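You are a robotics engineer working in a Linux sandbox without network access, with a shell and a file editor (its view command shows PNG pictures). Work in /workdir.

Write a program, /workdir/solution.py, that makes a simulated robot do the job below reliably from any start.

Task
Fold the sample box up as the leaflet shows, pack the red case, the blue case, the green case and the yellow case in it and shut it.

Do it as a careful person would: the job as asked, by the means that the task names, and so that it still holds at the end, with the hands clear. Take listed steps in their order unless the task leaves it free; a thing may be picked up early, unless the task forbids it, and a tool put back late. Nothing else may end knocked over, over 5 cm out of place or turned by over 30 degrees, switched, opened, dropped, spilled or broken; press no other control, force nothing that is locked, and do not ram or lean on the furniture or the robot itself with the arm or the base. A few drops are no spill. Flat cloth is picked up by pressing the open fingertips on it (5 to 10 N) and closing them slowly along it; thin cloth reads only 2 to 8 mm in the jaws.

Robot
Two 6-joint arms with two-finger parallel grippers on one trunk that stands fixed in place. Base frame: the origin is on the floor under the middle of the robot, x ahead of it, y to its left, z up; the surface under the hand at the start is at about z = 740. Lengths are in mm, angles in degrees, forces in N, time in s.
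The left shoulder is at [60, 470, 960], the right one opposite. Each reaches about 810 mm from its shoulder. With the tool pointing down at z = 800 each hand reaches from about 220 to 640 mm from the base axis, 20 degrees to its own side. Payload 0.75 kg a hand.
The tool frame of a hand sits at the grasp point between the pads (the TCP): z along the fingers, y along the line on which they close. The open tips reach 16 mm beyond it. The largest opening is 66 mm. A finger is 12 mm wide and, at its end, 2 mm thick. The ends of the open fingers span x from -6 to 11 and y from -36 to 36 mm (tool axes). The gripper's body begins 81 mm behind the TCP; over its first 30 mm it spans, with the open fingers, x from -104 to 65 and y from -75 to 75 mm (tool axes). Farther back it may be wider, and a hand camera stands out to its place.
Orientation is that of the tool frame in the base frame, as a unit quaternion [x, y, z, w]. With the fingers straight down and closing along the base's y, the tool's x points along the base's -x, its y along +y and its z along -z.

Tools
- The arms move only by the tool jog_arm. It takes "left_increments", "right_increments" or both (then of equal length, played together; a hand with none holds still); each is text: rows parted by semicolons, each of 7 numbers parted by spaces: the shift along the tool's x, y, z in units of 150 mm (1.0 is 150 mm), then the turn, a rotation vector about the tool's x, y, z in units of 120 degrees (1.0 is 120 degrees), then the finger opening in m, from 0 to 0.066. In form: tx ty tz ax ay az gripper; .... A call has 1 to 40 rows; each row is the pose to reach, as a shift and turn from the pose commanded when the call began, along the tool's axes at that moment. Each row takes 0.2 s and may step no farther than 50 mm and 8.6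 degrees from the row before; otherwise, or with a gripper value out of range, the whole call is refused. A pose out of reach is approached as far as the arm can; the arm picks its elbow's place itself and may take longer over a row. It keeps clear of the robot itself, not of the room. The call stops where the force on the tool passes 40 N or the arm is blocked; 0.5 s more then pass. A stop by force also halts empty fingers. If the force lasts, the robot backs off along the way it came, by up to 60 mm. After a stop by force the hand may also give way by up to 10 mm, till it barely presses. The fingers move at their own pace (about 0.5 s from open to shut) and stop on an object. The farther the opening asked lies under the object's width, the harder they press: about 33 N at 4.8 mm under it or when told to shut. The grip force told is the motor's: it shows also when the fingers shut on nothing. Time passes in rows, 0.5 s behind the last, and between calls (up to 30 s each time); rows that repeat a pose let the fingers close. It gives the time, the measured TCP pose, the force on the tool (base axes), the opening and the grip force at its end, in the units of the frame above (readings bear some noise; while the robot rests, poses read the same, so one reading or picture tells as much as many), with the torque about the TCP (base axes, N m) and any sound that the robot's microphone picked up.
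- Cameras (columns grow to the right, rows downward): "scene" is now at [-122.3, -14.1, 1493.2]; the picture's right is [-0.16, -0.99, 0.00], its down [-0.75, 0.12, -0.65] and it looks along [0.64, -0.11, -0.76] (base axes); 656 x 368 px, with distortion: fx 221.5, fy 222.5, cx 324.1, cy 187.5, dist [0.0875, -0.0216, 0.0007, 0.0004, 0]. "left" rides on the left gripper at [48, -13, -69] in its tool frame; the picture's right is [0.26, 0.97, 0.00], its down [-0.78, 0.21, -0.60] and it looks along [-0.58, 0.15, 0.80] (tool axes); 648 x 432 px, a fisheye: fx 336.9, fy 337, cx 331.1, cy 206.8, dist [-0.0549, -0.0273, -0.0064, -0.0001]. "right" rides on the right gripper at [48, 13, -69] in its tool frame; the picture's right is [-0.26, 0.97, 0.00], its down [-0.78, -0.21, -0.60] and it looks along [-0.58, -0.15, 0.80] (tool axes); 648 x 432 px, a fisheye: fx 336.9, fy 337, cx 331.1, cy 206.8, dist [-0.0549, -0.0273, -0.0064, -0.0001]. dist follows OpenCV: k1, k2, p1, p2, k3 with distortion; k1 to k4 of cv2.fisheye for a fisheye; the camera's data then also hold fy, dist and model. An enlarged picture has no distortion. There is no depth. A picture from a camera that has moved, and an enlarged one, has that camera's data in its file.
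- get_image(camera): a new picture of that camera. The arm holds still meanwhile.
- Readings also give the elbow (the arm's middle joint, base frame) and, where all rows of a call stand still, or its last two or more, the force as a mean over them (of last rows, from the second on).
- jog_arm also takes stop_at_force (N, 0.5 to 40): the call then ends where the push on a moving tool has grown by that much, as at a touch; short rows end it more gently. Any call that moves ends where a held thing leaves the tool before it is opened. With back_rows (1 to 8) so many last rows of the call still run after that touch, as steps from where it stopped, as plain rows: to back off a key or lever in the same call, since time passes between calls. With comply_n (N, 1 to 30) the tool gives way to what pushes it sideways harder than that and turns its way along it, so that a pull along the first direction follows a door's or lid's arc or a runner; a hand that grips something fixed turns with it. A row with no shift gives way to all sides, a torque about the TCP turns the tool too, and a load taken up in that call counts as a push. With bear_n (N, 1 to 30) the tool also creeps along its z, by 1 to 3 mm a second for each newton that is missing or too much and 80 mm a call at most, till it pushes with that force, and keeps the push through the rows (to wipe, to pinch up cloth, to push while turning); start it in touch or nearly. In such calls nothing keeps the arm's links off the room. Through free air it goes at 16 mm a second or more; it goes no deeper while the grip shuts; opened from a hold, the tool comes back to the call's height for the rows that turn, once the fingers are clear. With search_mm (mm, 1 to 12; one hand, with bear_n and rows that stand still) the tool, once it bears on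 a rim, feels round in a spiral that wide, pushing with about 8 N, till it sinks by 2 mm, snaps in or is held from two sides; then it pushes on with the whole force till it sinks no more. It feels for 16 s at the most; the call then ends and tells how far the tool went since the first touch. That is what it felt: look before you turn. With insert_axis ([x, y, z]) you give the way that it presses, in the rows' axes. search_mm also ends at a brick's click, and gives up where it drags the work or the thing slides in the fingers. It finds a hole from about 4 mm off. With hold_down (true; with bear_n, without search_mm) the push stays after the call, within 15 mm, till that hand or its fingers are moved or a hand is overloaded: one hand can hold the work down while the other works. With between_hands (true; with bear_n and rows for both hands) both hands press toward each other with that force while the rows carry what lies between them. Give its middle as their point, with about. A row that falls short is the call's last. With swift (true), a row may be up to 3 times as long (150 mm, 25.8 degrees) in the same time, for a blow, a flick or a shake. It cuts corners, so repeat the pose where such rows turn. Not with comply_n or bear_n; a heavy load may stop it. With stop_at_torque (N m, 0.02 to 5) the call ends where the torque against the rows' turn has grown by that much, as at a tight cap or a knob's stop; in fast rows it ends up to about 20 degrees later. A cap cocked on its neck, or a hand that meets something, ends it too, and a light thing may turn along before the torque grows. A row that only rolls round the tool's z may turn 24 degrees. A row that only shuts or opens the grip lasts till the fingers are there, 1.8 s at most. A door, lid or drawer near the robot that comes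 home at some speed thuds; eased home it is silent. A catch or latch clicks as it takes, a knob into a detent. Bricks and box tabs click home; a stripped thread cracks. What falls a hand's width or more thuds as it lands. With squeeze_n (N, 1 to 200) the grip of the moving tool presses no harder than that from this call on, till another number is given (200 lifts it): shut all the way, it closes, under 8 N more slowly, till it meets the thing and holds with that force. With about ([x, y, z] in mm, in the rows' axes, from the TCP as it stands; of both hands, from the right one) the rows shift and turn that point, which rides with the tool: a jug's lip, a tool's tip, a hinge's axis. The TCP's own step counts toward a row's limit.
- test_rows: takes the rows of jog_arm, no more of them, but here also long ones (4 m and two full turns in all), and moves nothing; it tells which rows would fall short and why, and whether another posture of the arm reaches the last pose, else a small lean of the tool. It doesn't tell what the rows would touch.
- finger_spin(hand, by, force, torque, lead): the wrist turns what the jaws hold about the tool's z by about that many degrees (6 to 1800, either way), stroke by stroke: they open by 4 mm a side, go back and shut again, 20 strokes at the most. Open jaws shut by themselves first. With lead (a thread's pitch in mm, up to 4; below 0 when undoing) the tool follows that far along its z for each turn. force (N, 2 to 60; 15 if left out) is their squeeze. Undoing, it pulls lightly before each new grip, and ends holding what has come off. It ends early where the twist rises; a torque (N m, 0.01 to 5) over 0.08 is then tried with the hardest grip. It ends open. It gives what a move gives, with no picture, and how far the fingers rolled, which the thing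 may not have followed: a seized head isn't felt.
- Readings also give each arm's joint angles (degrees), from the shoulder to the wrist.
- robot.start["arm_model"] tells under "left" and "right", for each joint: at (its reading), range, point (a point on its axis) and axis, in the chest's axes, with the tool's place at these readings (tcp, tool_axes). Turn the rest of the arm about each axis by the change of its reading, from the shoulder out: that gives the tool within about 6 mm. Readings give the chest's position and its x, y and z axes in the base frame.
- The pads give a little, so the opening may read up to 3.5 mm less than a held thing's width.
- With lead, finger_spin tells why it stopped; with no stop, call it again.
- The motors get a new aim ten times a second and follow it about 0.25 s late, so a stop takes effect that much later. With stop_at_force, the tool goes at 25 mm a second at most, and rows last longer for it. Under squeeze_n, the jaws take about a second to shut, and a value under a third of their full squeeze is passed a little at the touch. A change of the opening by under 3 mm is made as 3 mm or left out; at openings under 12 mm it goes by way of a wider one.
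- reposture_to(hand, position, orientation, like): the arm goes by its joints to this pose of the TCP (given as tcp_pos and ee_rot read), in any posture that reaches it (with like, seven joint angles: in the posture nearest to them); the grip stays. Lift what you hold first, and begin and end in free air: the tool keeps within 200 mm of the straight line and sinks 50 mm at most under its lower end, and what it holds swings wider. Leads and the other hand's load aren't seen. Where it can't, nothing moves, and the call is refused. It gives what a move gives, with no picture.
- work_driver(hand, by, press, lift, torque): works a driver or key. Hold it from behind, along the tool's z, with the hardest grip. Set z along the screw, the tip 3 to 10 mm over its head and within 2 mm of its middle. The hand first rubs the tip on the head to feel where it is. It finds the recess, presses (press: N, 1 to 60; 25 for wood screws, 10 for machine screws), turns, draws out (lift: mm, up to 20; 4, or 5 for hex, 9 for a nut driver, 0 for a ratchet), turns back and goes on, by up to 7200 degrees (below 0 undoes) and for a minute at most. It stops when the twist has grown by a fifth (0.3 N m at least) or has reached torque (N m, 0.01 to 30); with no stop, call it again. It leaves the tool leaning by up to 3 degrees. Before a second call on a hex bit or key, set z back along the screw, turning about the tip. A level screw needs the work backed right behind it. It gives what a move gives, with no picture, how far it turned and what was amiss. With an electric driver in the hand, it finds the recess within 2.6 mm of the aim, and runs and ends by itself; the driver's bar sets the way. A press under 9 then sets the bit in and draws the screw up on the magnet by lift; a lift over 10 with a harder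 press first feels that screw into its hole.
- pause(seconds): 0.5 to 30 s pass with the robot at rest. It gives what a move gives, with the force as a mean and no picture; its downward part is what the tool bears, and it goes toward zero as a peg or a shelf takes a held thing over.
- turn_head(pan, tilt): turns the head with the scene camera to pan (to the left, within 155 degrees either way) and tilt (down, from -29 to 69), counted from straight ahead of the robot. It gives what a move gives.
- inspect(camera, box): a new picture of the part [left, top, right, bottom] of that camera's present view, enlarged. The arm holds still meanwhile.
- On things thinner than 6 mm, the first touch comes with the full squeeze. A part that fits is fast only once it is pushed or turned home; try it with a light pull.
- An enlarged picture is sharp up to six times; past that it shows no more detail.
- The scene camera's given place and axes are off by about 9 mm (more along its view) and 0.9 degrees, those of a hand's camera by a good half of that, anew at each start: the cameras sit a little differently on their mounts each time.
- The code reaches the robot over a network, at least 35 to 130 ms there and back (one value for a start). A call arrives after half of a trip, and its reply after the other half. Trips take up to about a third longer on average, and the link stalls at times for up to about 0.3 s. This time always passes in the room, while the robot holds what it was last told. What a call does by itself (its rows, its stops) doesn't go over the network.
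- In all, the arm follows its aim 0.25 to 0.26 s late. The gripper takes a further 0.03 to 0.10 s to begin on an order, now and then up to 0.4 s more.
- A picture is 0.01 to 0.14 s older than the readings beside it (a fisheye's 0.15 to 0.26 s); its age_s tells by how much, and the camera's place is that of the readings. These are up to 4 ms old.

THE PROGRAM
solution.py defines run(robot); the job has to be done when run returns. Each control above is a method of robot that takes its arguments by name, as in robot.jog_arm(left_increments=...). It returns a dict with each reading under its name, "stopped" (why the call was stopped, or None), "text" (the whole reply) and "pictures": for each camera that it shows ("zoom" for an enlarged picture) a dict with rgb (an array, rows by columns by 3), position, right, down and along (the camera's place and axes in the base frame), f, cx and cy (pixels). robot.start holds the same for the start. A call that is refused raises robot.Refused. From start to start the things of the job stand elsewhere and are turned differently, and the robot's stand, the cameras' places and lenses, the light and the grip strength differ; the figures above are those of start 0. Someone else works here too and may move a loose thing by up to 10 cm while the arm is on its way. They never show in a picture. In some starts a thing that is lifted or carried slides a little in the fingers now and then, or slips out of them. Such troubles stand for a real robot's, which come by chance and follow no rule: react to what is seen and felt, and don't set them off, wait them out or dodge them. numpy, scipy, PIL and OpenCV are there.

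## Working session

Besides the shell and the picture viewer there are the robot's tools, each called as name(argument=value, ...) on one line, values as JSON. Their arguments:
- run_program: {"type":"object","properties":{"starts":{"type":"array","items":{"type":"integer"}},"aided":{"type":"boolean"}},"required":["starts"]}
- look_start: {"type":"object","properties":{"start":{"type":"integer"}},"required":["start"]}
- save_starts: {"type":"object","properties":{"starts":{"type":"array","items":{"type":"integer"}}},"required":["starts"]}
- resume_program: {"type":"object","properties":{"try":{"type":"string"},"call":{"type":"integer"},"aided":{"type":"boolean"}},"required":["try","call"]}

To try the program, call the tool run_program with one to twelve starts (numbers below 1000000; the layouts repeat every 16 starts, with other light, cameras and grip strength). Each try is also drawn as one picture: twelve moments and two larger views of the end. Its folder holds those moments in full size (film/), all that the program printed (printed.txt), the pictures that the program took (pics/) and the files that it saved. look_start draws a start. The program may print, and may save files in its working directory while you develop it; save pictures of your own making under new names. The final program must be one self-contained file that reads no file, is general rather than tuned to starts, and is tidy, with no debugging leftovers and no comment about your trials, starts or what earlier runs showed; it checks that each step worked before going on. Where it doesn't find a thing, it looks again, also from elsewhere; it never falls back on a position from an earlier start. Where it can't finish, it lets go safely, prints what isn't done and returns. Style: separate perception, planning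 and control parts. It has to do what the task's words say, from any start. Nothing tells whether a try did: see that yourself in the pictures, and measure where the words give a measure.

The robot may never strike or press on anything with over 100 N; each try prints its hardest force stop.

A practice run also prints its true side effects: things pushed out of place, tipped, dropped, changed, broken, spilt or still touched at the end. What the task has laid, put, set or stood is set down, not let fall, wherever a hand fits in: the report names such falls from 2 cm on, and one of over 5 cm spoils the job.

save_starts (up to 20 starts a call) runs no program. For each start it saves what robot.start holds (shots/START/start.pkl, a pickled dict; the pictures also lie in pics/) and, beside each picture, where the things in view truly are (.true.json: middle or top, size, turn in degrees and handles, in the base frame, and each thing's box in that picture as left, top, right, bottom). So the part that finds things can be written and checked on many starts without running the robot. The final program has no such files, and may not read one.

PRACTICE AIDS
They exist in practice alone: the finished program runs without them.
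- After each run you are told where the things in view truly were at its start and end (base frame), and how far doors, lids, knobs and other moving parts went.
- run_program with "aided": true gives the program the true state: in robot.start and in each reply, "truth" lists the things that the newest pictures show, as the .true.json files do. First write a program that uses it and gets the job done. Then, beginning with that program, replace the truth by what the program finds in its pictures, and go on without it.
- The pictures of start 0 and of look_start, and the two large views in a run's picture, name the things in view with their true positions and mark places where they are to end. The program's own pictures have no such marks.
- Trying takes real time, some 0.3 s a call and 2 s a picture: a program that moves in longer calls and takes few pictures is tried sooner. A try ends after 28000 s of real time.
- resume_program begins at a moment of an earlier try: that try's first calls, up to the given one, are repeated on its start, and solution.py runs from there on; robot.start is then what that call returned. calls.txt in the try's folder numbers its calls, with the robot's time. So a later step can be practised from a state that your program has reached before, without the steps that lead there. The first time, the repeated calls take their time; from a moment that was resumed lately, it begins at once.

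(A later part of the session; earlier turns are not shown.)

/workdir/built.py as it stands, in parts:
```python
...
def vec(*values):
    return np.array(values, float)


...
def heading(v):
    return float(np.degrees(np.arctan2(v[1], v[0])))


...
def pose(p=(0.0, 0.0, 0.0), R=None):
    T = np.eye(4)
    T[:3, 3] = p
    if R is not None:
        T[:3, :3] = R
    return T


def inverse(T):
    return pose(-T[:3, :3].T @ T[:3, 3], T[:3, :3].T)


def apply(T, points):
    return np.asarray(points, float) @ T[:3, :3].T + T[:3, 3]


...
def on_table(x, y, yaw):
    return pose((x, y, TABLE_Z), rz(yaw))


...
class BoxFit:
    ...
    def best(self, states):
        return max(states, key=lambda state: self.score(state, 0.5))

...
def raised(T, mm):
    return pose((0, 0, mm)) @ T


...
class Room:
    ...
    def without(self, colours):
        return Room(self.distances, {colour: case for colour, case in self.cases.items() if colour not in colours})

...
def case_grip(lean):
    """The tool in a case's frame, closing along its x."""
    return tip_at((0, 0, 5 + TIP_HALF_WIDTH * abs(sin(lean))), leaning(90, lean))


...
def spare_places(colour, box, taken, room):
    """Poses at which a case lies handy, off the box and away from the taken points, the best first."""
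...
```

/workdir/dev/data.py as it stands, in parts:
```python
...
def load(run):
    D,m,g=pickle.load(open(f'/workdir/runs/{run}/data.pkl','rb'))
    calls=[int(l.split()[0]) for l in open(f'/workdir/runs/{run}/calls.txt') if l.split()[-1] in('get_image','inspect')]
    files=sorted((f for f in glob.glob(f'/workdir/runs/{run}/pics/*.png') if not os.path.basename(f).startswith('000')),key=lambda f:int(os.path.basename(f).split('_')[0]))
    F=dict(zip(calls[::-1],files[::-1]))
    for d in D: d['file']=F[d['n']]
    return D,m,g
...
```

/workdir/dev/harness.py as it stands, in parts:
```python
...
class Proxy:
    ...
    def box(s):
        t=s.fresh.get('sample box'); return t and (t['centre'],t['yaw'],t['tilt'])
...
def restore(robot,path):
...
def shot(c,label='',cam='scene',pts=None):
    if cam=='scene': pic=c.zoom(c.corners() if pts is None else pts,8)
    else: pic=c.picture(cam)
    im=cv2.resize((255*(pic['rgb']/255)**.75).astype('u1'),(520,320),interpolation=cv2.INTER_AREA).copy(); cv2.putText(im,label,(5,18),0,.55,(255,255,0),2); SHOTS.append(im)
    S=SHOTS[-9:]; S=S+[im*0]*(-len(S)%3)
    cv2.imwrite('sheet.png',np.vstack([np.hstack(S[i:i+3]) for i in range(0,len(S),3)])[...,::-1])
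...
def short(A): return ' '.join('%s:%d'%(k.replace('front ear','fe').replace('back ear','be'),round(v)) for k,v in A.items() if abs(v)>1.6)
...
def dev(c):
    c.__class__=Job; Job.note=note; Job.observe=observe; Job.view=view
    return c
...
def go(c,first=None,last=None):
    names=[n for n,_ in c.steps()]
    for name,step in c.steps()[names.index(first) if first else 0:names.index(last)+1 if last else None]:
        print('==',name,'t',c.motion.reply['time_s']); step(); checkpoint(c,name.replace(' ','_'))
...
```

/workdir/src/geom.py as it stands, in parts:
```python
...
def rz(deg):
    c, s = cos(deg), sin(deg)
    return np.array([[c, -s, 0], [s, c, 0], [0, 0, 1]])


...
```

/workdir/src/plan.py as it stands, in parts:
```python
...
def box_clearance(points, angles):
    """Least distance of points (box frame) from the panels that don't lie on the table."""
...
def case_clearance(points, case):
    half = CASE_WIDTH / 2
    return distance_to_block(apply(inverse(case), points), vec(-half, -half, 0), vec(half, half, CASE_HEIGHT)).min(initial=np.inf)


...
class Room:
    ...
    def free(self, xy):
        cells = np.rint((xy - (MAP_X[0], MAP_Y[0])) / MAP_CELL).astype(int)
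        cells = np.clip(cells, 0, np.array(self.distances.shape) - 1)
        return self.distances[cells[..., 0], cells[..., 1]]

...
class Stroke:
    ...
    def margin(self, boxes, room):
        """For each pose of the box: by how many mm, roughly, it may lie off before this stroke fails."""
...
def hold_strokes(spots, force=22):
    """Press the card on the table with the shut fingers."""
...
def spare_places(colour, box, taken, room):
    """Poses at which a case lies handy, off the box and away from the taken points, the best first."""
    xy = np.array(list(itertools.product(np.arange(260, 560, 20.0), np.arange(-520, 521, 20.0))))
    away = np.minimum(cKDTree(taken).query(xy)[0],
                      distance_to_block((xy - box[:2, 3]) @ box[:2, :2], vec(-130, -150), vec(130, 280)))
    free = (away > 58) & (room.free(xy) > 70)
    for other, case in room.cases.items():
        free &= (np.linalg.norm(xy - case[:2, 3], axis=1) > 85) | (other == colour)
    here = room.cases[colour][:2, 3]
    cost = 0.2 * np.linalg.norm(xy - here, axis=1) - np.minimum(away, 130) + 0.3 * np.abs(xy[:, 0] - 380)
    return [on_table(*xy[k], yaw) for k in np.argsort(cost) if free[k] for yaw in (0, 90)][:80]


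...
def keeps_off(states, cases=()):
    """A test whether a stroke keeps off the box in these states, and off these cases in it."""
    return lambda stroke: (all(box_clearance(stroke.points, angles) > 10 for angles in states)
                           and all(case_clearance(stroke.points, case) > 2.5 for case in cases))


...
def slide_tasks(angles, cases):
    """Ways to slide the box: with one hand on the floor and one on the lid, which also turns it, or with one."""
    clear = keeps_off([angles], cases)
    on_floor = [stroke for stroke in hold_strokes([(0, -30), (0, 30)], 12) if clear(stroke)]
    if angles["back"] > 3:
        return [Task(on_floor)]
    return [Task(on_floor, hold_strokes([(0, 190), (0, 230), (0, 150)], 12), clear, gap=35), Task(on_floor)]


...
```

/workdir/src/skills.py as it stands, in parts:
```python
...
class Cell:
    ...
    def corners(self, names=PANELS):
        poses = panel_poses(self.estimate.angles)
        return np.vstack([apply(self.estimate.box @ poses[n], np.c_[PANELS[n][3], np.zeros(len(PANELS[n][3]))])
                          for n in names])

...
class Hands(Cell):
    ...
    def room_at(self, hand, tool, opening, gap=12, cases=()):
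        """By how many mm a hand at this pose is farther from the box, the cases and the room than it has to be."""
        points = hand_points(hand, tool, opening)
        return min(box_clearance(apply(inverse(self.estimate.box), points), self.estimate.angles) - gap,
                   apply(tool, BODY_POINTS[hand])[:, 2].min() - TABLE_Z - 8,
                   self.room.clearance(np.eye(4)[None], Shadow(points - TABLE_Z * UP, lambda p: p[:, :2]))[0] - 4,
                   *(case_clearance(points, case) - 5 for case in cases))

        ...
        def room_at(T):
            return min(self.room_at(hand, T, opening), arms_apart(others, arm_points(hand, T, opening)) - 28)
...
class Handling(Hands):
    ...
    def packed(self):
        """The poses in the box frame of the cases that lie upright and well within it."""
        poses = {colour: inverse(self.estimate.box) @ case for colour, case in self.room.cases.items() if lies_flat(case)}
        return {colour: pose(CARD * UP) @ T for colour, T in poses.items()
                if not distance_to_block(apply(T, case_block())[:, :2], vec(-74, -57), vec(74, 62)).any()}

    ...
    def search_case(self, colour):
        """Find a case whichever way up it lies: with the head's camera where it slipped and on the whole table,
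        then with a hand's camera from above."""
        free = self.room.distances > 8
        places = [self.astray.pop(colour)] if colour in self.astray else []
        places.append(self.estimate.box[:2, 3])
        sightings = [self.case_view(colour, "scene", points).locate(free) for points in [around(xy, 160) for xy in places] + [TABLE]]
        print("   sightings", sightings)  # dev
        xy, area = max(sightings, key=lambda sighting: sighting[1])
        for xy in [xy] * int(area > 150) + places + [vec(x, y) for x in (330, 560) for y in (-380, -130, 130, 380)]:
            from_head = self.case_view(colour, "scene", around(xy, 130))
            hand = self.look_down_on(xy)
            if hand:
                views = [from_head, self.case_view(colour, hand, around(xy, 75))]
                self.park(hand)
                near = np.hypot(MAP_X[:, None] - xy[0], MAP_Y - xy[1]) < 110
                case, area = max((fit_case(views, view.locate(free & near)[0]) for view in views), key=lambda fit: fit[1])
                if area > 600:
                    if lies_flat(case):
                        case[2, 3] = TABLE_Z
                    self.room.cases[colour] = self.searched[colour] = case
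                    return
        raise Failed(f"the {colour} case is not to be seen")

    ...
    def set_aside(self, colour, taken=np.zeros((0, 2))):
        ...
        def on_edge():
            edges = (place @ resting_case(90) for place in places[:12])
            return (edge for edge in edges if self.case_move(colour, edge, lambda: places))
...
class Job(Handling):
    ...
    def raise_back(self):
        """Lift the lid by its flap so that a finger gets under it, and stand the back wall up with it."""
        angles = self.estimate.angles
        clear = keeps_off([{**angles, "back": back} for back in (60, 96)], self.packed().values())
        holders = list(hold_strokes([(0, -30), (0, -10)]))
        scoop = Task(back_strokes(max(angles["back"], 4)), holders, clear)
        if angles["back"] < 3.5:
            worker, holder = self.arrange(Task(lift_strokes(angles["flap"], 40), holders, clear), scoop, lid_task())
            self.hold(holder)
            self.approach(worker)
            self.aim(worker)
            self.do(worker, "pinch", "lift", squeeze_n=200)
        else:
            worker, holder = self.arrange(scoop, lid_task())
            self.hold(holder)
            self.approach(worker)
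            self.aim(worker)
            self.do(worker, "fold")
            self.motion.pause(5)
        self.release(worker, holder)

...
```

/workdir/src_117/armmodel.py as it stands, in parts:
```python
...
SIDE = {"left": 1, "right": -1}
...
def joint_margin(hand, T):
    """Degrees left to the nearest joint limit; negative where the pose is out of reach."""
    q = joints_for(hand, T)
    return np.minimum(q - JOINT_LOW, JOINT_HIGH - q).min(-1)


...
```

View /workdir/runs/121_start61/sheet.png

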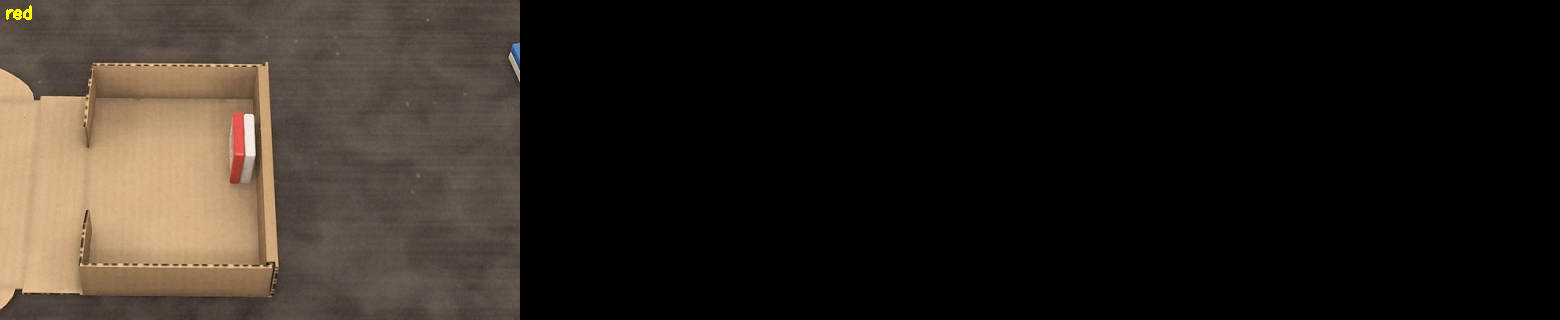

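```bash
cd /workdir; cat > /tmp/pk.py <<'EOF'
import sys,pickle; sys.path.insert(0,'/workdir/src'); sys.path.insert(0,'/workdir/dev')
import os; os.chdir('/tmp')
from harness import *
import builtins; builtins.print=builtins._print
c,n=pickle.load(open('/workdir/runs/121_start61/cp_end.pkl','rb'))
case=c.room.cases['red']; print(apply(inverse(c.estimate.box)@case,CASE_MIDDLE))
others=c.room.without(['red']).cases.values()
middle = apply(case, CASE_MIDDLE)
frames = [case @ pose(R=rz(q)) for q in (0, 90, 180, 270)]
for lean, hand, (k,frame) in itertools.product(CASE_LEANS, SIDE, enumerate(frames)):
    pick = pose(middle - CASE_MIDDLE, rz(heading(frame[:, 0]))) @ case_grip(lean)
    if abs(frame[2,0])<0.1:
        print(lean,hand,k,pick[:3,2].round(1),[(round(joint_margin(hand,T)),round(c.room_at(hand,T,54,4,others))) for T in (pick, raised(pick, 65), pick @ pose((0, 0, -60)))])
EOF
python3 /tmp/pk.py; grep -n "def finger_points" -B12 -A14 src/armmodel.py
```

```text
[ 25.2 -57.4  20.5]
0 left 0 [ 0.  0. -1.] [(-11, -4), (-5, 31), (-5, 27)]
0 left 2 [ 0.  0. -1.] [(-11, -4), (-5, 31), (-5, 27)]
0 right 0 [ 0.  0. -1.] [(20, -4), (26, 31), (26, 27)]
0 right 2 [ 0.  0. -1.] [(19, -4), (25, 31), (25, 27)]
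10 left 0 [-0.  -0.2 -1. ] [(1, -3), (4, 33), (8, 31)]
10 left 2 [ 0.   0.2 -1. ] [(-11, -4), (-5, 31), (-6, 24)]
10 right 0 [-0.  -0.2 -1. ] [(14, -3), (20, 33), (17, 31)]
10 right 2 [ 0.   0.2 -1. ] [(24, -4), (31, 31), (32, 24)]
-10 left 0 [ 0.   0.2 -1. ] [(-11, -4), (-5, 31), (-6, 24)]
-10 left 2 [-0.  -0.2 -1. ] [(3, 0), (7, 33), (10, 31)]
-10 right 0 [ 0.   0.2 -1. ] [(25, -4), (32, 31), (33, 24)]
-10 right 2 [-0.  -0.2 -1. ] [(13, 0), (18, 33), (15, 31)]
20 left 0 [-0.  -0.3 -0.9] [(10, 1), (15, 35), (19, 36)]
20 left 2 [ 0.   0.3 -0.9] [(-12, -4), (-6, 31), (-7, 22)]
20 right 0 [-0.  -0.3 -0.9] [(5, 1), (10, 35), (2, 36)]
20 right 2 [ 0.   0.3 -0.9] [(28, -4), (35, 31), (35, 22)]
-20 left 0 [ 0.   0.3 -0.9] [(-12, -4), (-6, 31), (-7, 22)]
-20 left 2 [-0.  -0.3 -0.9] [(11, 1), (16, 35), (20, 36)]
-20 right 0 [ 0.   0.3 -0.9] [(28, -4), (35, 31), (34, 22)]
-20 right 2 [-0.  -0.3 -0.9] [(3, 1), (8, 35), (-5, 36)]
30 left 0 [-0.  -0.5 -0.9] [(14, 1), (21, 34), (24, 37)]
30 left 2 [ 0.   0.5 -0.9] [(-13, -4), (-7, 32), (-9, 21)]
30 right 0 [-0.  -0.5 -0.9] [(-13, 1), (-7, 34), (-8, 37)]
30 right 2 [ 0.   0.5 -0.9] [(22, -4), (29, 32), (27, 21)]
-30 left 0 [ 0.   0.5 -0.9] [(-13, -4), (-8, 32), (-9, 21)]
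-30 left 2 [-0.  -0.5 -0.9] [(15, 1), (21, 34), (24, 37)]
-30 right 0 [ 0.   0.5 -0.9] [(21, -4), (28, 32), (26, 21)]
-30 right 2 [-0.  -0.5 -0.9] [(-13, 1), (-7, 34), (-8, 37)]
40 left 0 [-0.  -0.6 -0.8] [(16, 2), (23, 34), (26, 33)]
40 left 2 [ 0.   0.6 -0.8] [(-14, -4), (-9, 32), (-11, 22)]
40 right 0 [-0.  -0.6 -0.8] [(-15, 2), (-9, 34), (-11, 33)]
40 right 2 [ 0.   0.6 -0.8] [(22, -4), (25, 32), (25, 22)]
-40 left 0 [ 0.   0.6 -0.8] [(-15, -3), (-10, 32), (-11, 22)]
-40 left 2 [-0.  -0.6 -0.8] [(16, -1), (24, 34), (26, 33)]
-40 right 0 [ 0.   0.6 -0.8] [(22, -3), (25, 32), (25, 22)]
-40 right 2 [-0.  -0.6 -0.8] [(-15, -1), (-9, 34), (-11, 33)]
50 left 0 [-0.  -0.8 -0.6] [(16, 2), (24, 34), (26, 25)]
50 left 2 [ 0.   0.8 -0.6] [(-16, -4), (-12, 32), (-13, 23)]
50 right 0 [-0.  -0.8 -0.6] [(-17, -3), (-11, 34), (-13, 22)]
50 right 2 [ 0.   0.8 -0.6] [(27, -4), (28, 32), (31, 23)]
-50 left 0 [ 0.   0.8 -0.6] [(-16, -4), (-12, 32), (-13, 23)]
-50 left 2 [-0.  -0.8 -0.6] [(16, -3), (24, 26), (25, 25)]
-50 right 0 [ 0.   0.8 -0.6] [(27, -4), (29, 32), (32, 23)]
-50 right 2 [-0.  -0.8 -0.6] [(-17, -3), (-12, 26), (-14, 25)]
```

```bash
cd /workdir; tail -22 runs/121_start61/out.txt | grep -v '^sync' | tail -8; cat >> /tmp/pk.py <<'EOF'
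places = spare_places('red', c.estimate.box, c.corners()[:, :2], c.room)
print([p[:2,3].round() for p in places[::2]])
EOF
python3 /tmp/pk.py | tail -1 | sed 's/array//g'
```

```text
  File "/workdir/src/skills.py", line 564, in pack
    self.until(f"the {colour} case is not packed", in_place, step, 10)
    ~~~~~~~~~~^^^^^^^^^^^^^^^^^^^^^^^^^^^^^^^^^^^^^^^^^^^^^^^^^^^^^^^^
  File "/workdir/src/skills.py", line 393, in until
    raise Failed(what)
geom.Failed: the red case is not packed

CHECKPOINT end call 526
[([ 380., -280.]), ([ 380., -300.]), ([ 380., -320.]), ([ 360., -280.]), ([ 400., -280.]), ([ 360., -300.]), ([ 380., -340.]), ([ 360., -320.]), ([ 380., -360.]), ([ 340., -280.]), ([ 340., -300.]), ([ 360., -340.]), ([ 380., -260.]), ([ 380., -380.]), ([ 340., -320.]), ([ 360., -360.]), ([ 320., -280.]), ([ 320., -300.]), ([ 380., -400.]), ([ 340., -340.]), ([ 360., -260.]), ([ 400., -260.]), ([ 400., -380.]), ([ 360., -380.]), ([ 320., -320.]), ([ 380., -420.]), ([ 340., -360.]), ([ 300., -280.]), ([ 400., -400.]), ([ 360., -400.]), ([ 300., -300.]), ([ 320., -340.]), ([ 380., -440.]), ([ 340., -260.]), ([ 340., -380.]), ([ 420., -260.]), ([ 400., -420.]), ([ 360., -420.]), ([ 300., -320.]), ([ 320., -360.])]
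```

```bash
cd /workdir; python3 - <<'EOF'
import sys; sys.path.insert(0,'/workdir/dev'); from sub import sub
sub('plan.py',("""    return [on_table(*xy[k], yaw) for k in np.argsort(cost) if free[k] for yaw in (0, 90)][:80]
""","""    best = [k for k in np.argsort(cost) if free[k]]
    return [on_table(*xy[k], yaw) for k in best[:12] + best[12::5] for yaw in (0, 90)]
"""))
sub('skills.py',("for place in places[:12])","for place in places[:8] + places[24::5])"),
("""        xy, area = max(sightings, key=lambda sighting: sighting[1])
        for xy in [xy] * int(area > 150) + places + [vec(x, y) for x in (330, 560) for y in (-380, -130, 130, 380)]:
""","""        places = [xy for xy, area in sightings if area > 900] + [xy for xy, area in sightings if 150 < area <= 900] + places
        for xy in places + [vec(x, y) for x in (330, 560) for y in (-380, -130, 130, 380)]:
"""))
EOF
python3 build.py
```

```text
unused: []
unknown: []
2596 lines; longest 144
```

resume_program(try="117_start61", call=460, aided=true)

```text
start 61: the program ran to its end; ended at 1285 s after 334 calls; force stops 0; side effects: none; picture: runs/122_start61/film.png
truly, at the start (base frame, mm): sample box middle [346.0, -18.0, 741.0], turned 5.0 degrees; red case middle [544.0, -477.0, 749.0], turned 180.0 degrees; sample box inside top [346.0, -16.0, 743.0], turned 5.0 degrees; blue case middle [479.0, -336.0, 749.0], turned -168.0 degrees; green case middle [419.0, 388.0, 749.0], turned -29.0 degrees; yellow case middle [660.0, 243.0, 749.0], turned 155.0 degrees; sample box back wall middle [338.0, 81.0, 741.0], turned to -0.0 degrees (shut 90.0, open 0.0); sample box inner wall middle [358.0, -168.0, 741.0], turned to 0.0 degrees (shut 90.0, open 0.0); sample box lid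 middle [331.0, 175.0, 741.0], turned to 0.0 degrees (shut 90.0, open 0.0); sample box right back ear middle [452.0, 90.0, 741.0], turned to 0.0 degrees (shut 90.0, open 0.0); sample box wall top middle [356.0, -142.0, 741.0], turned to -0.0 degrees (shut 90.0, open 0.0); sample box left back ear middle [225.0, 71.0, 741.0], turned to 0.0 degrees (shut 90.0, open 0.0); sample box front wall middle [354.0, -117.0, 741.0], turned to -0.0 degrees (shut 90.0, open 0.0); sample box right lid wing middle [434.0, 186.0, 741.0], turned to 0.0 degrees (shut 90.0, open 0.0); sample box left lid wing middle [227.0, 169.0, 741.0], turned to 0.0 degrees (shut 90.0, open 0.0); sample box right side middle [460.0, -9.0, 741.0], turned to 0.0 degrees (shut 90.0, open 0.0)
truly, at the end (base frame, mm): sample box middle [355.0, -5.0, 741.0], turned -1.0 degrees; red case middle [391.0, -35.0, 752.0], turned 179.0 degrees; sample box inside top [355.0, -4.0, 743.0], turned -1.0 degrees; blue case middle [347.0, -31.0, 752.0], turned -91.0 degrees; green case middle [392.0, 25.0, 752.0], turned -1.0 degrees; yellow case middle [316.0, 27.0, 752.0], turned 89.0 degrees; sample box lid flap middle [360.0, 277.0, 742.0], turned to 0.4 degrees (shut 90.0, open 0.0); sample box left lid wing middle [255.0, 193.0, 742.0], turned to 0.5 degrees (shut 90.0, open 0.0); sample box lid middle [359.0, 188.0, 742.0], turned to -0.0 degrees (shut 90.0, open 0.0); sample box right lid wing middle [463.0, 189.0, 742.0], turned to 0.3 degrees (shut 90.0, open 0.0); sample box wall top middle [354.0, -79.0, 787.0], turned to 88.8 degrees (shut 90.0, open 0.0); sample box front wall middle [354.0, -82.0, 764.0], turned to 89.4 degrees (shut 90.0, open 0.0); sample box back wall middle [357.0, 94.0, 742.0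], turned to 0.0 degrees (shut 90.0, open 0.0); sample box left back ear middle [290.0, 68.0, 764.0], turned to 92.6 degrees (shut 90.0, open 0.0); sample box inner wall middle [354.0, -75.0, 765.0], turned to 90.3 degrees (shut 90.0, open 0.0); sample box right back ear middle [422.0, 69.0, 763.0], turned to 85.3 degrees (shut 90.0, open 0.0)
truly, parts that move: sample box back wall turns from 90 (shut) to 0 (open) degrees: -0 at the start, -0 to -0 on the way, 0 at the end; sample box inner wall turns from 90 (shut) to 0 (open) degrees: 0 at the start, 0 to 90.3 on the way, 90.3 at the end; sample box lid turns from 90 (shut) to 0 (open) degrees: 0 at the start, 0 to 0 on the way, -0 at the end; sample box right back ear turns from 90 (shut) to 0 (open) degrees: 0 at the start, 0 to 85.3 on the way, 85.3 at the end; sample box wall top turns from 90 (shut) to 0 (open) degrees: -0 at the start, -0 to 88.8 on the way, 88.8 at the end; sample box left back ear turns from 90 (shut) to 0 (open) degrees: 0 at the start, 0 to 92.7 on the way, 92.6 at the end; sample box front wall turns from 90 (shut) to 0 (open) degrees: -0 at the start, -0 to 89.4 on the way, 89.4 at the end; sample box right lid wing turns from 90 (shut) to 0 (open) degrees: 0 at the start, 0 to 0.3 on the way, 0.3 at the end
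```

```bash
cd /workdir; grep -v '^sync\|sightings\|fit \[' runs/122_start61/out.txt | sed 's/np.float32//g; s/array//g' | cut -c1-160
```

```text
== red t 781.4
   grip red right 40.0 [1.4 0.9 0.4] 0.0 0.0
DROPPED red ([384.0, -33.0, 752.0], 179.0, 180)
   STOP dropped
found red [387. -30. 749.] tilt 180.0 -0.5 ([384.0, -33.0, 752.0], 179.0, 180) 1.55 ['red']
   grip red right 40.0 [0.9 2.5 4.4] 0.0 0.0
   put 40.0 [-4.2 -1.1 -3.1] [-2.2 -1.4  6.8]
found red [ 374. -277.  749.] tilt 180.0 0.0 ([373.0, -280.0, 749.0], -180.0, 180) 1.94 ['red']
   grip red right 40.0 [-2.5  0.3 -0.6] 50.0 40.0
   put 40.0 [ 1.9 -1.7 -1. ] [-0.4  0.1  0.5]
found red [ 379.  -304.   760.5] tilt 90.0 -179.5 ([378.0, -307.0, 760.0], 180.0, 87) 1.6 ['red']
   grip red right 40.0 [-1.1  1.2  1.6] 50.0 40.0
   put 40.0 [3.  0.1 2.6] [-4.5 -0.8 11.7]
   grip red right 40.0 [ 0.3  1.2 -0.2] 0.0 0.0
   STOP stopped in row 4 (right hand): the held thing left the tool; the commanded pose is now the measured one
found red [ 379. -316.  749.] tilt 0.0 -88.5 ([380.0, -320.0, 749.0], -180.0, 0) 1.63 ['red']
   grip red right 40.0 [0.1 0.3 2.1] 0.0 0.0
   put 40.0 [-2.1 -1.8 -2.6] [-0.8 -0.9  6.4]
CHECKPOINT red call 623
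== blue t 1043.4
   grip blue right 40.0 [-2.6 -0.6 -0.8] 0.0 0.0
DROPPED blue ([347.0, -30.0, 752.0], -92.0, 0)
   STOP dropped
found blue [349. -28. 749.] tilt 0.0 0.0 ([347.0, -30.0, 752.0], -92.0, 0) 1.66 ['blue']
CHECKPOINT blue call 656
== green t 1081.7
   grip green left 40.0 [ 3.8 -0.7 -0.9] 0.0 0.0
DROPPED green ([380.0, 109.0, 763.0], -9.0, 89)
   STOP dropped
found green [383.  108.  760.5] tilt 90.0 169.0 ([380.0, 109.0, 763.0], -9.0, 87) 1.9 ['blue', 'green']
   grip green left 40.0 [ 0.6 -2.2  1.2] 40.0 50.0
   put 40.0 [ 0.6 -1.9 -1.6] [-1.9  0.3  0.7]
   grip green left 40.0 [-0.5  2.2 -0.5] 0.0 0.0
   put 40.0 [-2.   1.8 -2.8] [-1.   1.2  4. ]
CHECKPOINT green call 729
== yellow t 1203.1
   grip yellow left 40.0 [ 0.2 -0.5 -1.1] 20.0 20.0
DROPPED yellow ([333.0, 10.0, 760.0], 89.0, 28)
   STOP dropped
found yellow [336.   11.  757.1] tilt 26.25 178.5 ([333.0, 10.0, 760.0], 89.0, 28) 1.64 ['blue', 'yellow']
   grip yellow left 40.0 [ 1.2  1.3 -0. ] 10.0 16.25
   put 40.0 [-1.3  2.6 -2.5] [ 0.4 -0.2  4.3]
CHECKPOINT yellow call 785
== checking the cases t 1280.4
CHECKPOINT checking_the_cases call 789
red ([391.0, -35.0, 752.0], 179.0, 0) [393.6 -31.7 740. ]
blue ([347.0, -31.0, 752.0], -91.0, 0) [349.6 -28.6 740. ]
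green ([392.0, 25.0, 752.0], -1.0, 0) [395.   28.2 740. ]
yellow ([316.0, 27.0, 752.0], 89.0, 0) [318.9  29.7 740. ]
CHECKPOINT end call 794
```

View /workdir/runs/122_start61/sheet.png

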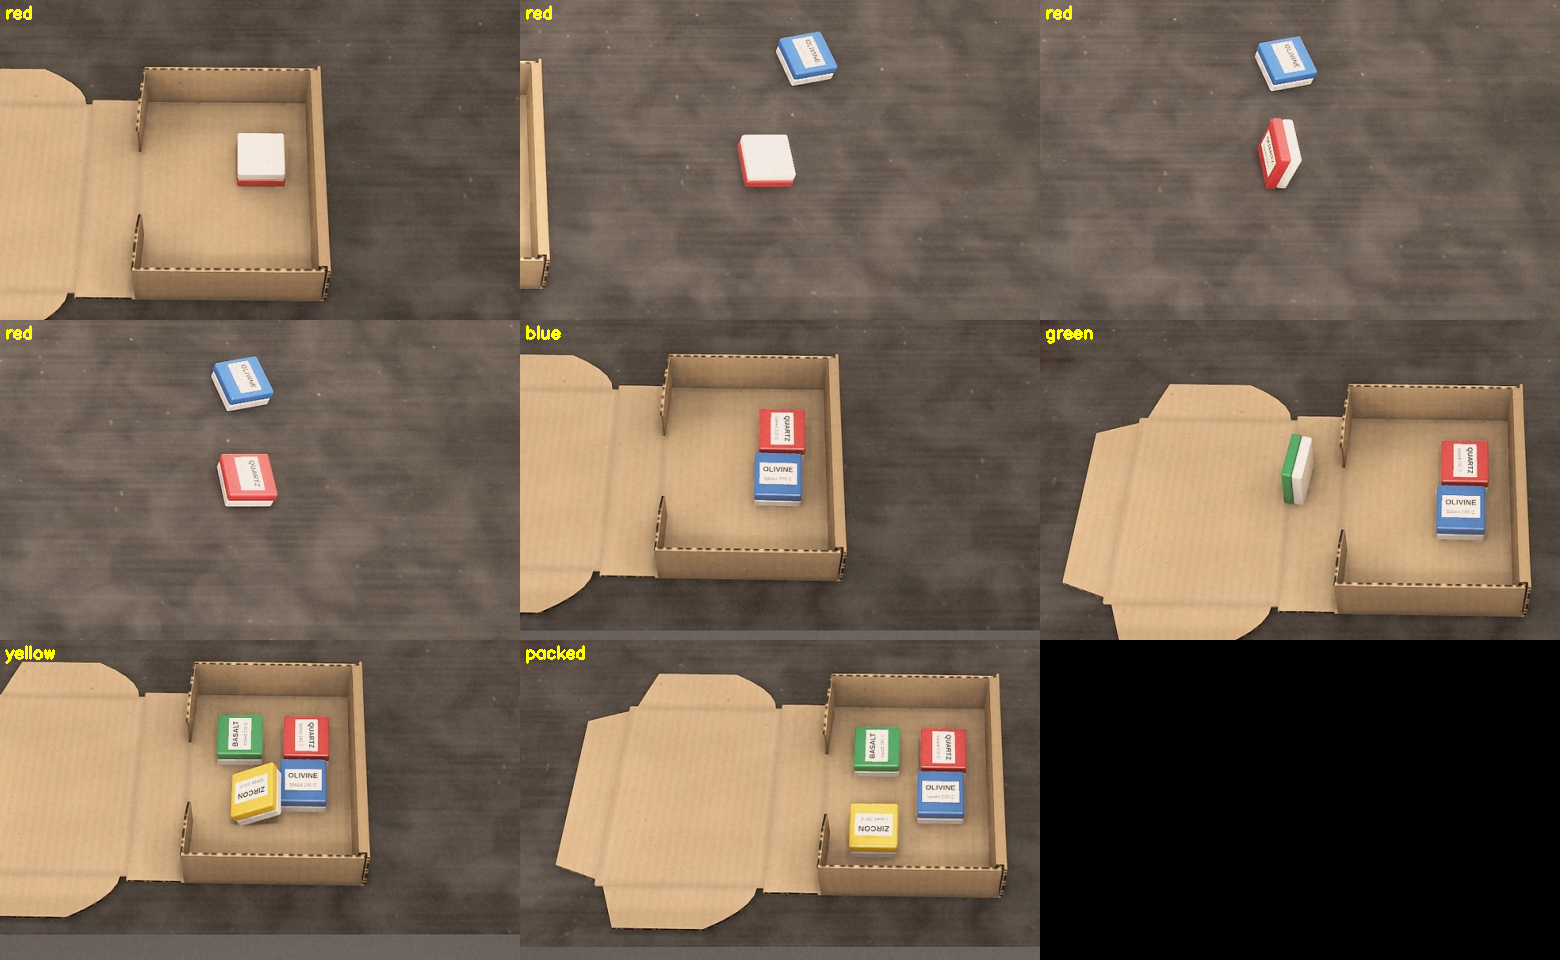

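```bash
cd /workdir; grep -n "def hold_strokes" -A22 src/plan.py; sed -n 465,560p src/plan.py
```

```text
411:def hold_strokes(spots, force=22):
412-    """Press the card on the table with the shut fingers."""
413-    for hand, spot, (azimuth, lean), roll in itertools.product(SIDE, spots, LEANS, (0, 90, 180, 270)):
414-        R = leaning(azimuth, lean, roll)
415-        T = tip_at((*spot, CARD + TIP_HALF_WIDTH * abs(R[2, 0])), R)
416-        yield Stroke(hand, cost=lean / 3 + 3 * spots.index(spot), hover=[Way(raised(T, 9), 0)],
417-                     press=[Way(T, force=(0, 0, -force), pace=4, rest=1)], leave=[Way(raised(T, 15), pace=5)])
418-
419-
420-def square_strokes(side):
421-    """Pinch a side so that it stands upright."""
422-    for hand, along, lean, flip in variants((0, 30), (0, 15, -15)):
423-        def at(z, opening):
424-            return jaws((0, z), 0, 4, opening, flip, lean)
425-        yield Stroke(hand, crease_frame(side, along), cost=abs(lean), hover=[Way(at(54, 36), 36)],
426-                     pinch=[Way(at(14, 36), pace=10), Way(at(14, 0), 0, rest=4)],
427-                     leave=[Way(at(14, 26), 26, rest=2), Way(at(54, 26), pace=12)])
428-
429-
430-def clamp_strokes(force=22):
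431-    """Pinch a side at its foot so that it stands upright, and press the box on the table."""
432-    for side in ("side+", "side-"):
433-        for hand, (along, away), flip in itertools.product(SIDE, ((45, 0), (34, 15), (18, 28)), (1, -1)):
class Task:
    """The ways in which one hand may do a piece of work, and in which the other may hold the box meanwhile.
    clear(stroke) tells whether a holder keeps off the box; the arms stay the gap apart."""

    def __init__(self, workers, holders=(), clear=lambda stroke: True, gap=22, lever_cost=0.0):
        self.workers, self.holders, self.gap, self.lever_cost = list(workers), list(holders), gap, lever_cost
        self.clear = functools.cache(clear)
        self.apart = functools.cache(hands_apart)

    def margins(self, strokes, boxes, room):
        return np.array([stroke.margin(boxes, room) for stroke in strokes]).reshape(-1, len(boxes))

    def go_together(self, worker, holder, box):
        if worker.hand == holder.hand or not self.clear(holder) or self.apart(worker, holder) < self.gap:
            return False
        held = arm_points(holder.hand, box @ holder.runs["press"][-1].tool, 0)
        return all(arms_apart(held, arm_points(worker.hand, box @ T, opening)) >= self.gap for T, opening in worker.keys)

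    def levers(self):
        """How far each holder is from the line along which each worker pushes."""
        tips = np.array([apply(holder.first.tool, TIP) for holder in self.holders])
        return np.array([np.abs(apply(inverse(worker.frame), tips)[:, 1]) for worker in self.workers])

    def pick(self, working, holding, boxes, least):
        """Given their margins, the best worker and holder for all of these poses of the box, or None."""
        def costs(strokes, margins):
            return np.where(margins >= least, [stroke.cost for stroke in strokes] - np.minimum(margins, 25), np.inf)
        cost = costs(self.workers, working)
        if not self.holders:
            return (self.workers[cost.argmin()], None) if cost.min() < np.inf else None
        cost = cost[:, None] + costs(self.holders, holding) + self.lever_cost * self.levers
        pairs = np.argwhere(cost < np.inf)
        for i, j in pairs[np.argsort(cost[cost < np.inf])]:
            if all(self.go_together(self.workers[i], self.holders[j], box) for box in boxes):
                return self.workers[i], self.holders[j]
        return None

    def choice(self, boxes, room, least):
        return self.pick(*(self.margins(strokes, boxes, room).min(1) for strokes in (self.workers, self.holders)), boxes, least)

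    def choices(self, boxes, room, least):
        """The choice for each of the box's poses in turn."""
        working, holding = (self.margins(strokes, boxes, room) for strokes in (self.workers, self.holders))
        return (self.pick(working[:, k], holding[:, k], [box], least) for k, box in enumerate(boxes))


def blank_shadow(angles):
    return Shadow(rim_points(angles)[::2], lambda points: points[:, :2])


def slide_between(start, boxes, f):
    """The poses that a fraction f of straight slides from one pose of the box leads to."""
    a = vec(*start[:2, 3], heading(start[:, 0]))
    return np.array([on_table(*(a + f * (vec(*box[:2, 3], heading(box[:, 0])) - a))) for box in boxes])


def find_place(task, later, box, angles, room, first_yaw):
    """Where to slide the box to for a task, and for as many of the later ones as may be."""
    yaw = heading(box[:, 0])
    yaws = {yaw} | {y for y in first_yaw + np.arange(-24, 25, 8.0) if abs(y) < max(abs(yaw), 10) and abs(y - yaw) > 4}
    places = np.array(list(itertools.product(np.arange(280, 490, 12.5), np.arange(-215, 130, 15.0), yaws)))
    boxes = np.array([on_table(*place) for place in places])
    blank = blank_shadow(angles)
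    keep = (room.clearance(boxes, blank) > 8) & (task.margins(task.workers, boxes, room).max(0) >= 8)
    places, boxes = places[keep], boxes[keep]
    if not len(boxes):
        raise Failed("there is no place where the hands reach the box")
    blocked = room.in_the_way(boxes, blank, 24)
    passable = np.ones(len(boxes), bool)
    for f in np.linspace(0, 1, 8)[1:-1]:
        between = slide_between(box, boxes, f)
        passable &= room.clearance(between, blank) > min(room.clearance(box[None], blank)[0] - 2, 4)
        blocked |= room.in_the_way(between, blank, 8)
    cost = (0.5 * np.linalg.norm(places[:, :2] - box[:2, 3], axis=1) + 2 * np.abs(places[:, 2]) + 70 * blocked.sum(1)
            + 4 * np.maximum(22 - task.margins(task.workers, boxes, room).max(0), 0))
    for rank, other in enumerate(later):
        cost += 50 / (1 + rank / 3) * (other.margins(other.workers, boxes, room).max(0) < 14)
    order = [k for k in np.argsort(cost) if passable[k]]
    for least in (14, 8):
        for first in range(0, len(order), 120):
            batch = order[first:first + 120]
            for k, chosen in zip(batch, task.choices(boxes[batch], room, least)):
                if chosen:
                    return boxes[k]
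    raise Failed("there is no place where the hands reach the box")


def sweep_between(hand, a, b):
    """Poses from a to b with the tip on a straight line, turned as the joints would turn."""
    q, tips = [joints_for(hand, T) for T in (a, b)], [apply(T, TIP) for T in (a, b)]
    count = int(max(np.abs(q[1] - q[0]).max() / 20, np.linalg.norm(tips[1] - tips[0]) / 45)) + 1
    return [tip_at(tips[0] + f * (tips[1] - tips[0]), tool_at(hand, q[0] + f * (q[1] - q[0]))[:3, :3])
            for f in np.arange(1, count) / count] + [b]
```

```bash
cd /workdir; python3 - <<'EOF'
import sys; sys.path.insert(0,'/workdir/dev'); from sub import sub
sub('plan.py',("""def square_strokes(side):
""","""def floor_strokes(spots, clear, force=22):
    \"\"\"Press on the floor at these spots, and if the cases in the box are in the way, wherever they leave room.\"\"\"
    strokes = list(filter(clear, hold_strokes(spots, force)))
    anywhere = [(u, v) for v in (-40, -10, 20, 45) for u in (0, -25, 25, -50, 50)]
    return strokes if len(strokes) > 24 else strokes + list(filter(clear, hold_strokes(anywhere, force)))


def square_strokes(side):
"""),
("on_floor = [stroke for stroke in hold_strokes([(0, -30), (0, 30)], 12) if clear(stroke)]","on_floor = floor_strokes([(0, -30), (0, 30)], clear, 12)"))
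sub('skills.py',("holders = list(hold_strokes([(0, -30), (0, -10)]))","holders = floor_strokes([(0, -30), (0, -10)], clear)"))
EOF
cat > /tmp/fs.py <<'EOF'
import sys,pickle; sys.path.insert(0,'/workdir/src'); sys.path.insert(0,'/workdir/dev')
import os; os.chdir('/tmp')
from harness import *
import builtins; builtins.print=builtins._print
for p in ('117_start61/cp_flap.pkl','117_start58/cp_flap.pkl','117_start60/cp_flap.pkl','117_start63/cp_flap.pkl','122_start61/cp_end.pkl'):
    c,n=pickle.load(open('/workdir/runs/'+p,'rb'))
    angles=c.estimate.angles
    clear = keeps_off([{**angles, "back": back} for back in (60, 96)], c.packed().values())
    t=time.time(); a=len(list(filter(clear,hold_strokes([(0,-30),(0,-10)])))); b=len(floor_strokes([(0,-30),(0,-10)],clear)); print(p,a,b,time.time()-t)
    clear=keeps_off([angles],c.packed().values()); print(len(list(filter(clear,hold_strokes([(0,-30),(0,30)])))))
EOF
python3 /tmp/fs.py; cat > solution.py <<'EOF'
import sys; sys.path.insert(0,'/workdir/dev')
from harness import *
@guarded
def run(robot):
    c=dev(restore(robot,'122_start61/cp_checking_the_cases.pkl'))
    go(c,'wing-')
    shot(c,'end')
EOF
```

```text
117_start61/cp_flap.pkl 2 4 7.639498472213745
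68
117_start58/cp_flap.pkl 4 10 7.439500093460083
98
117_start60/cp_flap.pkl 4 12 7.9107255935668945
96
117_start63/cp_flap.pkl 4 10 7.921451091766357
89
122_start61/cp_end.pkl 0 6 7.9567601680755615
58
```

```bash
cd /workdir; grep -n "^LEANS" -A2 src/plan.py; cat > /tmp/fs.py <<'EOF'
import sys,pickle; sys.path.insert(0,'/workdir/src'); sys.path.insert(0,'/workdir/dev')
import os; os.chdir('/tmp')
from harness import *
import builtins; builtins.print=builtins._print
for p in ('117_start61/cp_flap.pkl','117_start60/cp_flap.pkl','122_start61/cp_end.pkl'):
    c,n=pickle.load(open('/workdir/runs/'+p,'rb'))
    angles=c.estimate.angles; print(p,short(angles),[T[:2,3].round() for T in c.packed().values()])
    for s in hold_strokes([(0,-30),(0,-10),(0,-45),(-50,-40)]):
        T=s.runs['press'][0].tool
        a=[box_clearance(s.points,{**angles,'back':b}) for b in (0,60,96)]; b=min(case_clearance(s.points,k) for k in c.packed().values())
        if min(a)>5 and b>0: print(s.hand,apply(T,TIP)[:2],T[:3,2].round(2),T[:3,0].round(1),np.round(a),round(b,1),round(s.margin(c.estimate.box[None],c.room.without(c.packed()))[0]))
EOF
python3 /tmp/fs.py
```

```text
408:LEANS = [(0, 0)] + [(azimuth, lean) for lean in (15, 30) for azimuth in range(0, 360, 45)]
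409-
410-
117_start61/cp_flap.pkl front:92 top:101 inner:87 flap:68 side+:92 fe+:94 be+:84 wing+:102 side-:88 fe-:86 be-:92 wing-:92 [array([ 39., -21.]), array([-33., -16.]), array([37., 34.]), array([-34.,  31.])]
left [  0. -30.] [ 0.  0. -1.] [-1.  0.  0.] [17. 17.  9.] 5.4 -44
left [  0. -30.] [ 0.  0. -1.] [ 1. -0.  0.] [17. 17.  9.] 3.8 -44
left [  0. -10.] [ 0.   0.3 -1. ] [ 1. -0. -0.] [20. 20. 20.] 2.3 -46
left [  0. -10.] [ 0.   0.3 -1. ] [0.  1.  0.3] [19. 19.  7.] 3.7 -46
left [  0. -10.] [ 0.   0.3 -1. ] [-1.  0.  0.] [20. 20. 20.] 3.7 -46
left [  0. -10.] [ 0.   0.5 -0.9] [-0.  -0.9 -0.5] [8. 8. 8.] 2.1 -51
left [  0. -10.] [ 0.   0.5 -0.9] [-1.  0.  0.] [5. 5. 5.] 3.1 -52
right [  0. -30.] [ 0.  0. -1.] [-1.  0.  0.] [17. 17.  9.] 5.4 39
right [  0. -30.] [ 0.  0. -1.] [ 1. -0.  0.] [17. 17.  9.] 3.8 41
right [  0. -10.] [ 0.   0.3 -1. ] [ 1. -0. -0.] [20. 20. 20.] 2.3 55
right [  0. -10.] [ 0.   0.3 -1. ] [0.  1.  0.3] [19. 19.  7.] 3.7 55
right [  0. -10.] [ 0.   0.3 -1. ] [-1.  0.  0.] [20. 20. 20.] 3.7 53
right [  0. -10.] [ 0.   0.5 -0.9] [-0.  -0.9 -0.5] [8. 8. 8.] 2.1 46
right [  0. -10.] [ 0.   0.5 -0.9] [-1.  0.  0.] [5. 5. 5.] 3.1 45
117_start60/cp_flap.pkl front:92 top:103 inner:74 flap:67 side+:92 fe+:86 be+:81 wing+:102 side-:89 fe-:95 be-:89 wing-:94 [array([ 39., -21.]), array([-38., -23.]), array([39., 31.]), array([-36.,  34.])]
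left [  0. -30.] [ 0.  0. -1.] [-1.  0.  0.] [17. 17.  8.] 7.3 -44
left [  0. -30.] [ 0.  0. -1.] [ 1. -0.  0.] [17. 17.  8.] 7.1 -44
left [  0. -10.] [ 0.2  0.2 -1. ] [-0.7  0.7  0. ] [14. 14.  6.] 2.3 -46
left [  0. -10.] [ 0.   0.3 -1. ] [ 1. -0. -0.] [20. 20. 19.] 4.7 -46
left [  0. -10.] [ 0.   0.3 -1. ] [0.  1.  0.3] [19. 19.  7.] 7.0 -46
left [  0. -10.] [ 0.   0.3 -1. ] [-1.  0.  0.] [20. 20. 19.] 5.2 -46
left [  0. -10.] [ 0.   0.5 -0.9] [-0.  -0.9 -0.5] [9. 9. 9.] 6.2 -50
left [  0. -10.] [ 0.   0.5 -0.9] [ 1. -0. -0.] [5. 5. 5.] 4.0 -51
left [  0. -10.] [ 0.   0.5 -0.9] [-1.  0.  0.] [5. 5. 5.] 4.5 -51
left [  0. -45.] [ 0.  0. -1.] [-1.  0.  0.] [5. 5. 5.] 7.4 -44
left [  0. -45.] [ 0.  0. -1.] [ 1. -0.  0.] [5. 5. 5.] 7.1 -44
right [  0. -30.] [ 0.  0. -1.] [-1.  0.  0.] [17. 17.  8.] 7.3 57
right [  0. -30.] [ 0.  0. -1.] [ 1. -0.  0.] [17. 17.  8.] 7.1 59
right [  0. -10.] [ 0.   0.3 -1. ] [ 1. -0. -0.] [20. 20. 19.] 4.7 69
right [  0. -10.] [ 0.   0.3 -1. ] [0.  1.  0.3] [19. 19.  7.] 7.0 69
right [  0. -10.] [ 0.   0.3 -1. ] [-1.  0.  0.] [20. 20. 19.] 5.2 67
right [  0. -10.] [-0.2  0.2 -1. ] [ 0.7  0.7 -0. ] [14. 14.  6.] 2.3 -24
right [  0. -10.] [ 0.   0.5 -0.9] [-0.  -0.9 -0.5] [9. 9. 9.] 6.2 55
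right [  0. -10.] [ 0.   0.5 -0.9] [ 1. -0. -0.] [5. 5. 5.] 4.0 -33
right [  0. -10.] [ 0.   0.5 -0.9] [-1.  0.  0.] [5. 5. 5.] 4.5 55
right [  0. -45.] [ 0.  0. -1.] [-1.  0.  0.] [5. 5. 5.] 7.4 62
right [  0. -45.] [ 0.  0. -1.] [ 1. -0.  0.] [5. 5. 5.] 7.1 64
122_start61/cp_end.pkl front:90 top:98 inner:81 side+:92 fe+:85 be+:87 side-:88 fe-:85 be-:94 [array([ -6., -26.]), array([ 38., -28.]), array([38., 32.]), array([-38.,  32.])]
left [-50. -40.] [ 0.  0. -1.] [-1.  0.  0.] [9. 9. 9.] 11.4 15
left [-50. -40.] [ 0.  0. -1.] [ 1. -0.  0.] [9. 9. 9.] 14.2 17
left [-50. -40.] [ 0.  0. -1.] [0. 1. 0.] [9. 9. 9.] 13.4 14
left [-50. -40.] [ 0.3  0.  -1. ] [-1.   0.  -0.3] [7. 7. 7.] 17.4 30
left [-50. -40.] [ 0.3  0.  -1. ] [ 1.  -0.   0.3] [7. 7. 7.] 18.3 -10
left [-50. -40.] [ 0.3  0.  -1. ] [0. 1. 0.] [7. 7. 7.] 20.1 22
left [-50. -40.] [-0.3  0.  -1. ] [ 1.  -0.  -0.3] [7. 7. 7.] 8.0 -11
left [-50. -40.] [-0.3  0.  -1. ] [ 0.  1. -0.] [7. 7. 7.] 6.5 -19
left [-50. -40.] [-0.3  0.  -1. ] [-1.   0.   0.3] [7. 7. 7.] 5.0 -17
right [-50. -40.] [ 0.  0. -1.] [-1.  0.  0.] [9. 9. 9.] 11.4 59
right [-50. -40.] [ 0.  0. -1.] [ 1. -0.  0.] [9. 9. 9.] 14.2 61
right [-50. -40.] [ 0.  0. -1.] [0. 1. 0.] [9. 9. 9.] 13.4 48
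right [-50. -40.] [ 0.3  0.  -1. ] [-1.   0.  -0.3] [7. 7. 7.] 17.4 32
right [-50. -40.] [ 0.3  0.  -1. ] [ 1.  -0.   0.3] [7. 7. 7.] 18.3 -10
right [-50. -40.] [ 0.3  0.  -1. ] [0. 1. 0.] [7. 7. 7.] 20.1 -11
right [-50. -40.] [-0.3  0.  -1. ] [ 1.  -0.  -0.3] [7. 7. 7.] 8.0 45
right [-50. -40.] [-0.3  0.  -1. ] [ 0.  1. -0.] [7. 7. 7.] 6.5 45
right [-50. -40.] [-0.3  0.  -1. ] [-1.   0.   0.3] [7. 7. 7.] 5.0 42
```

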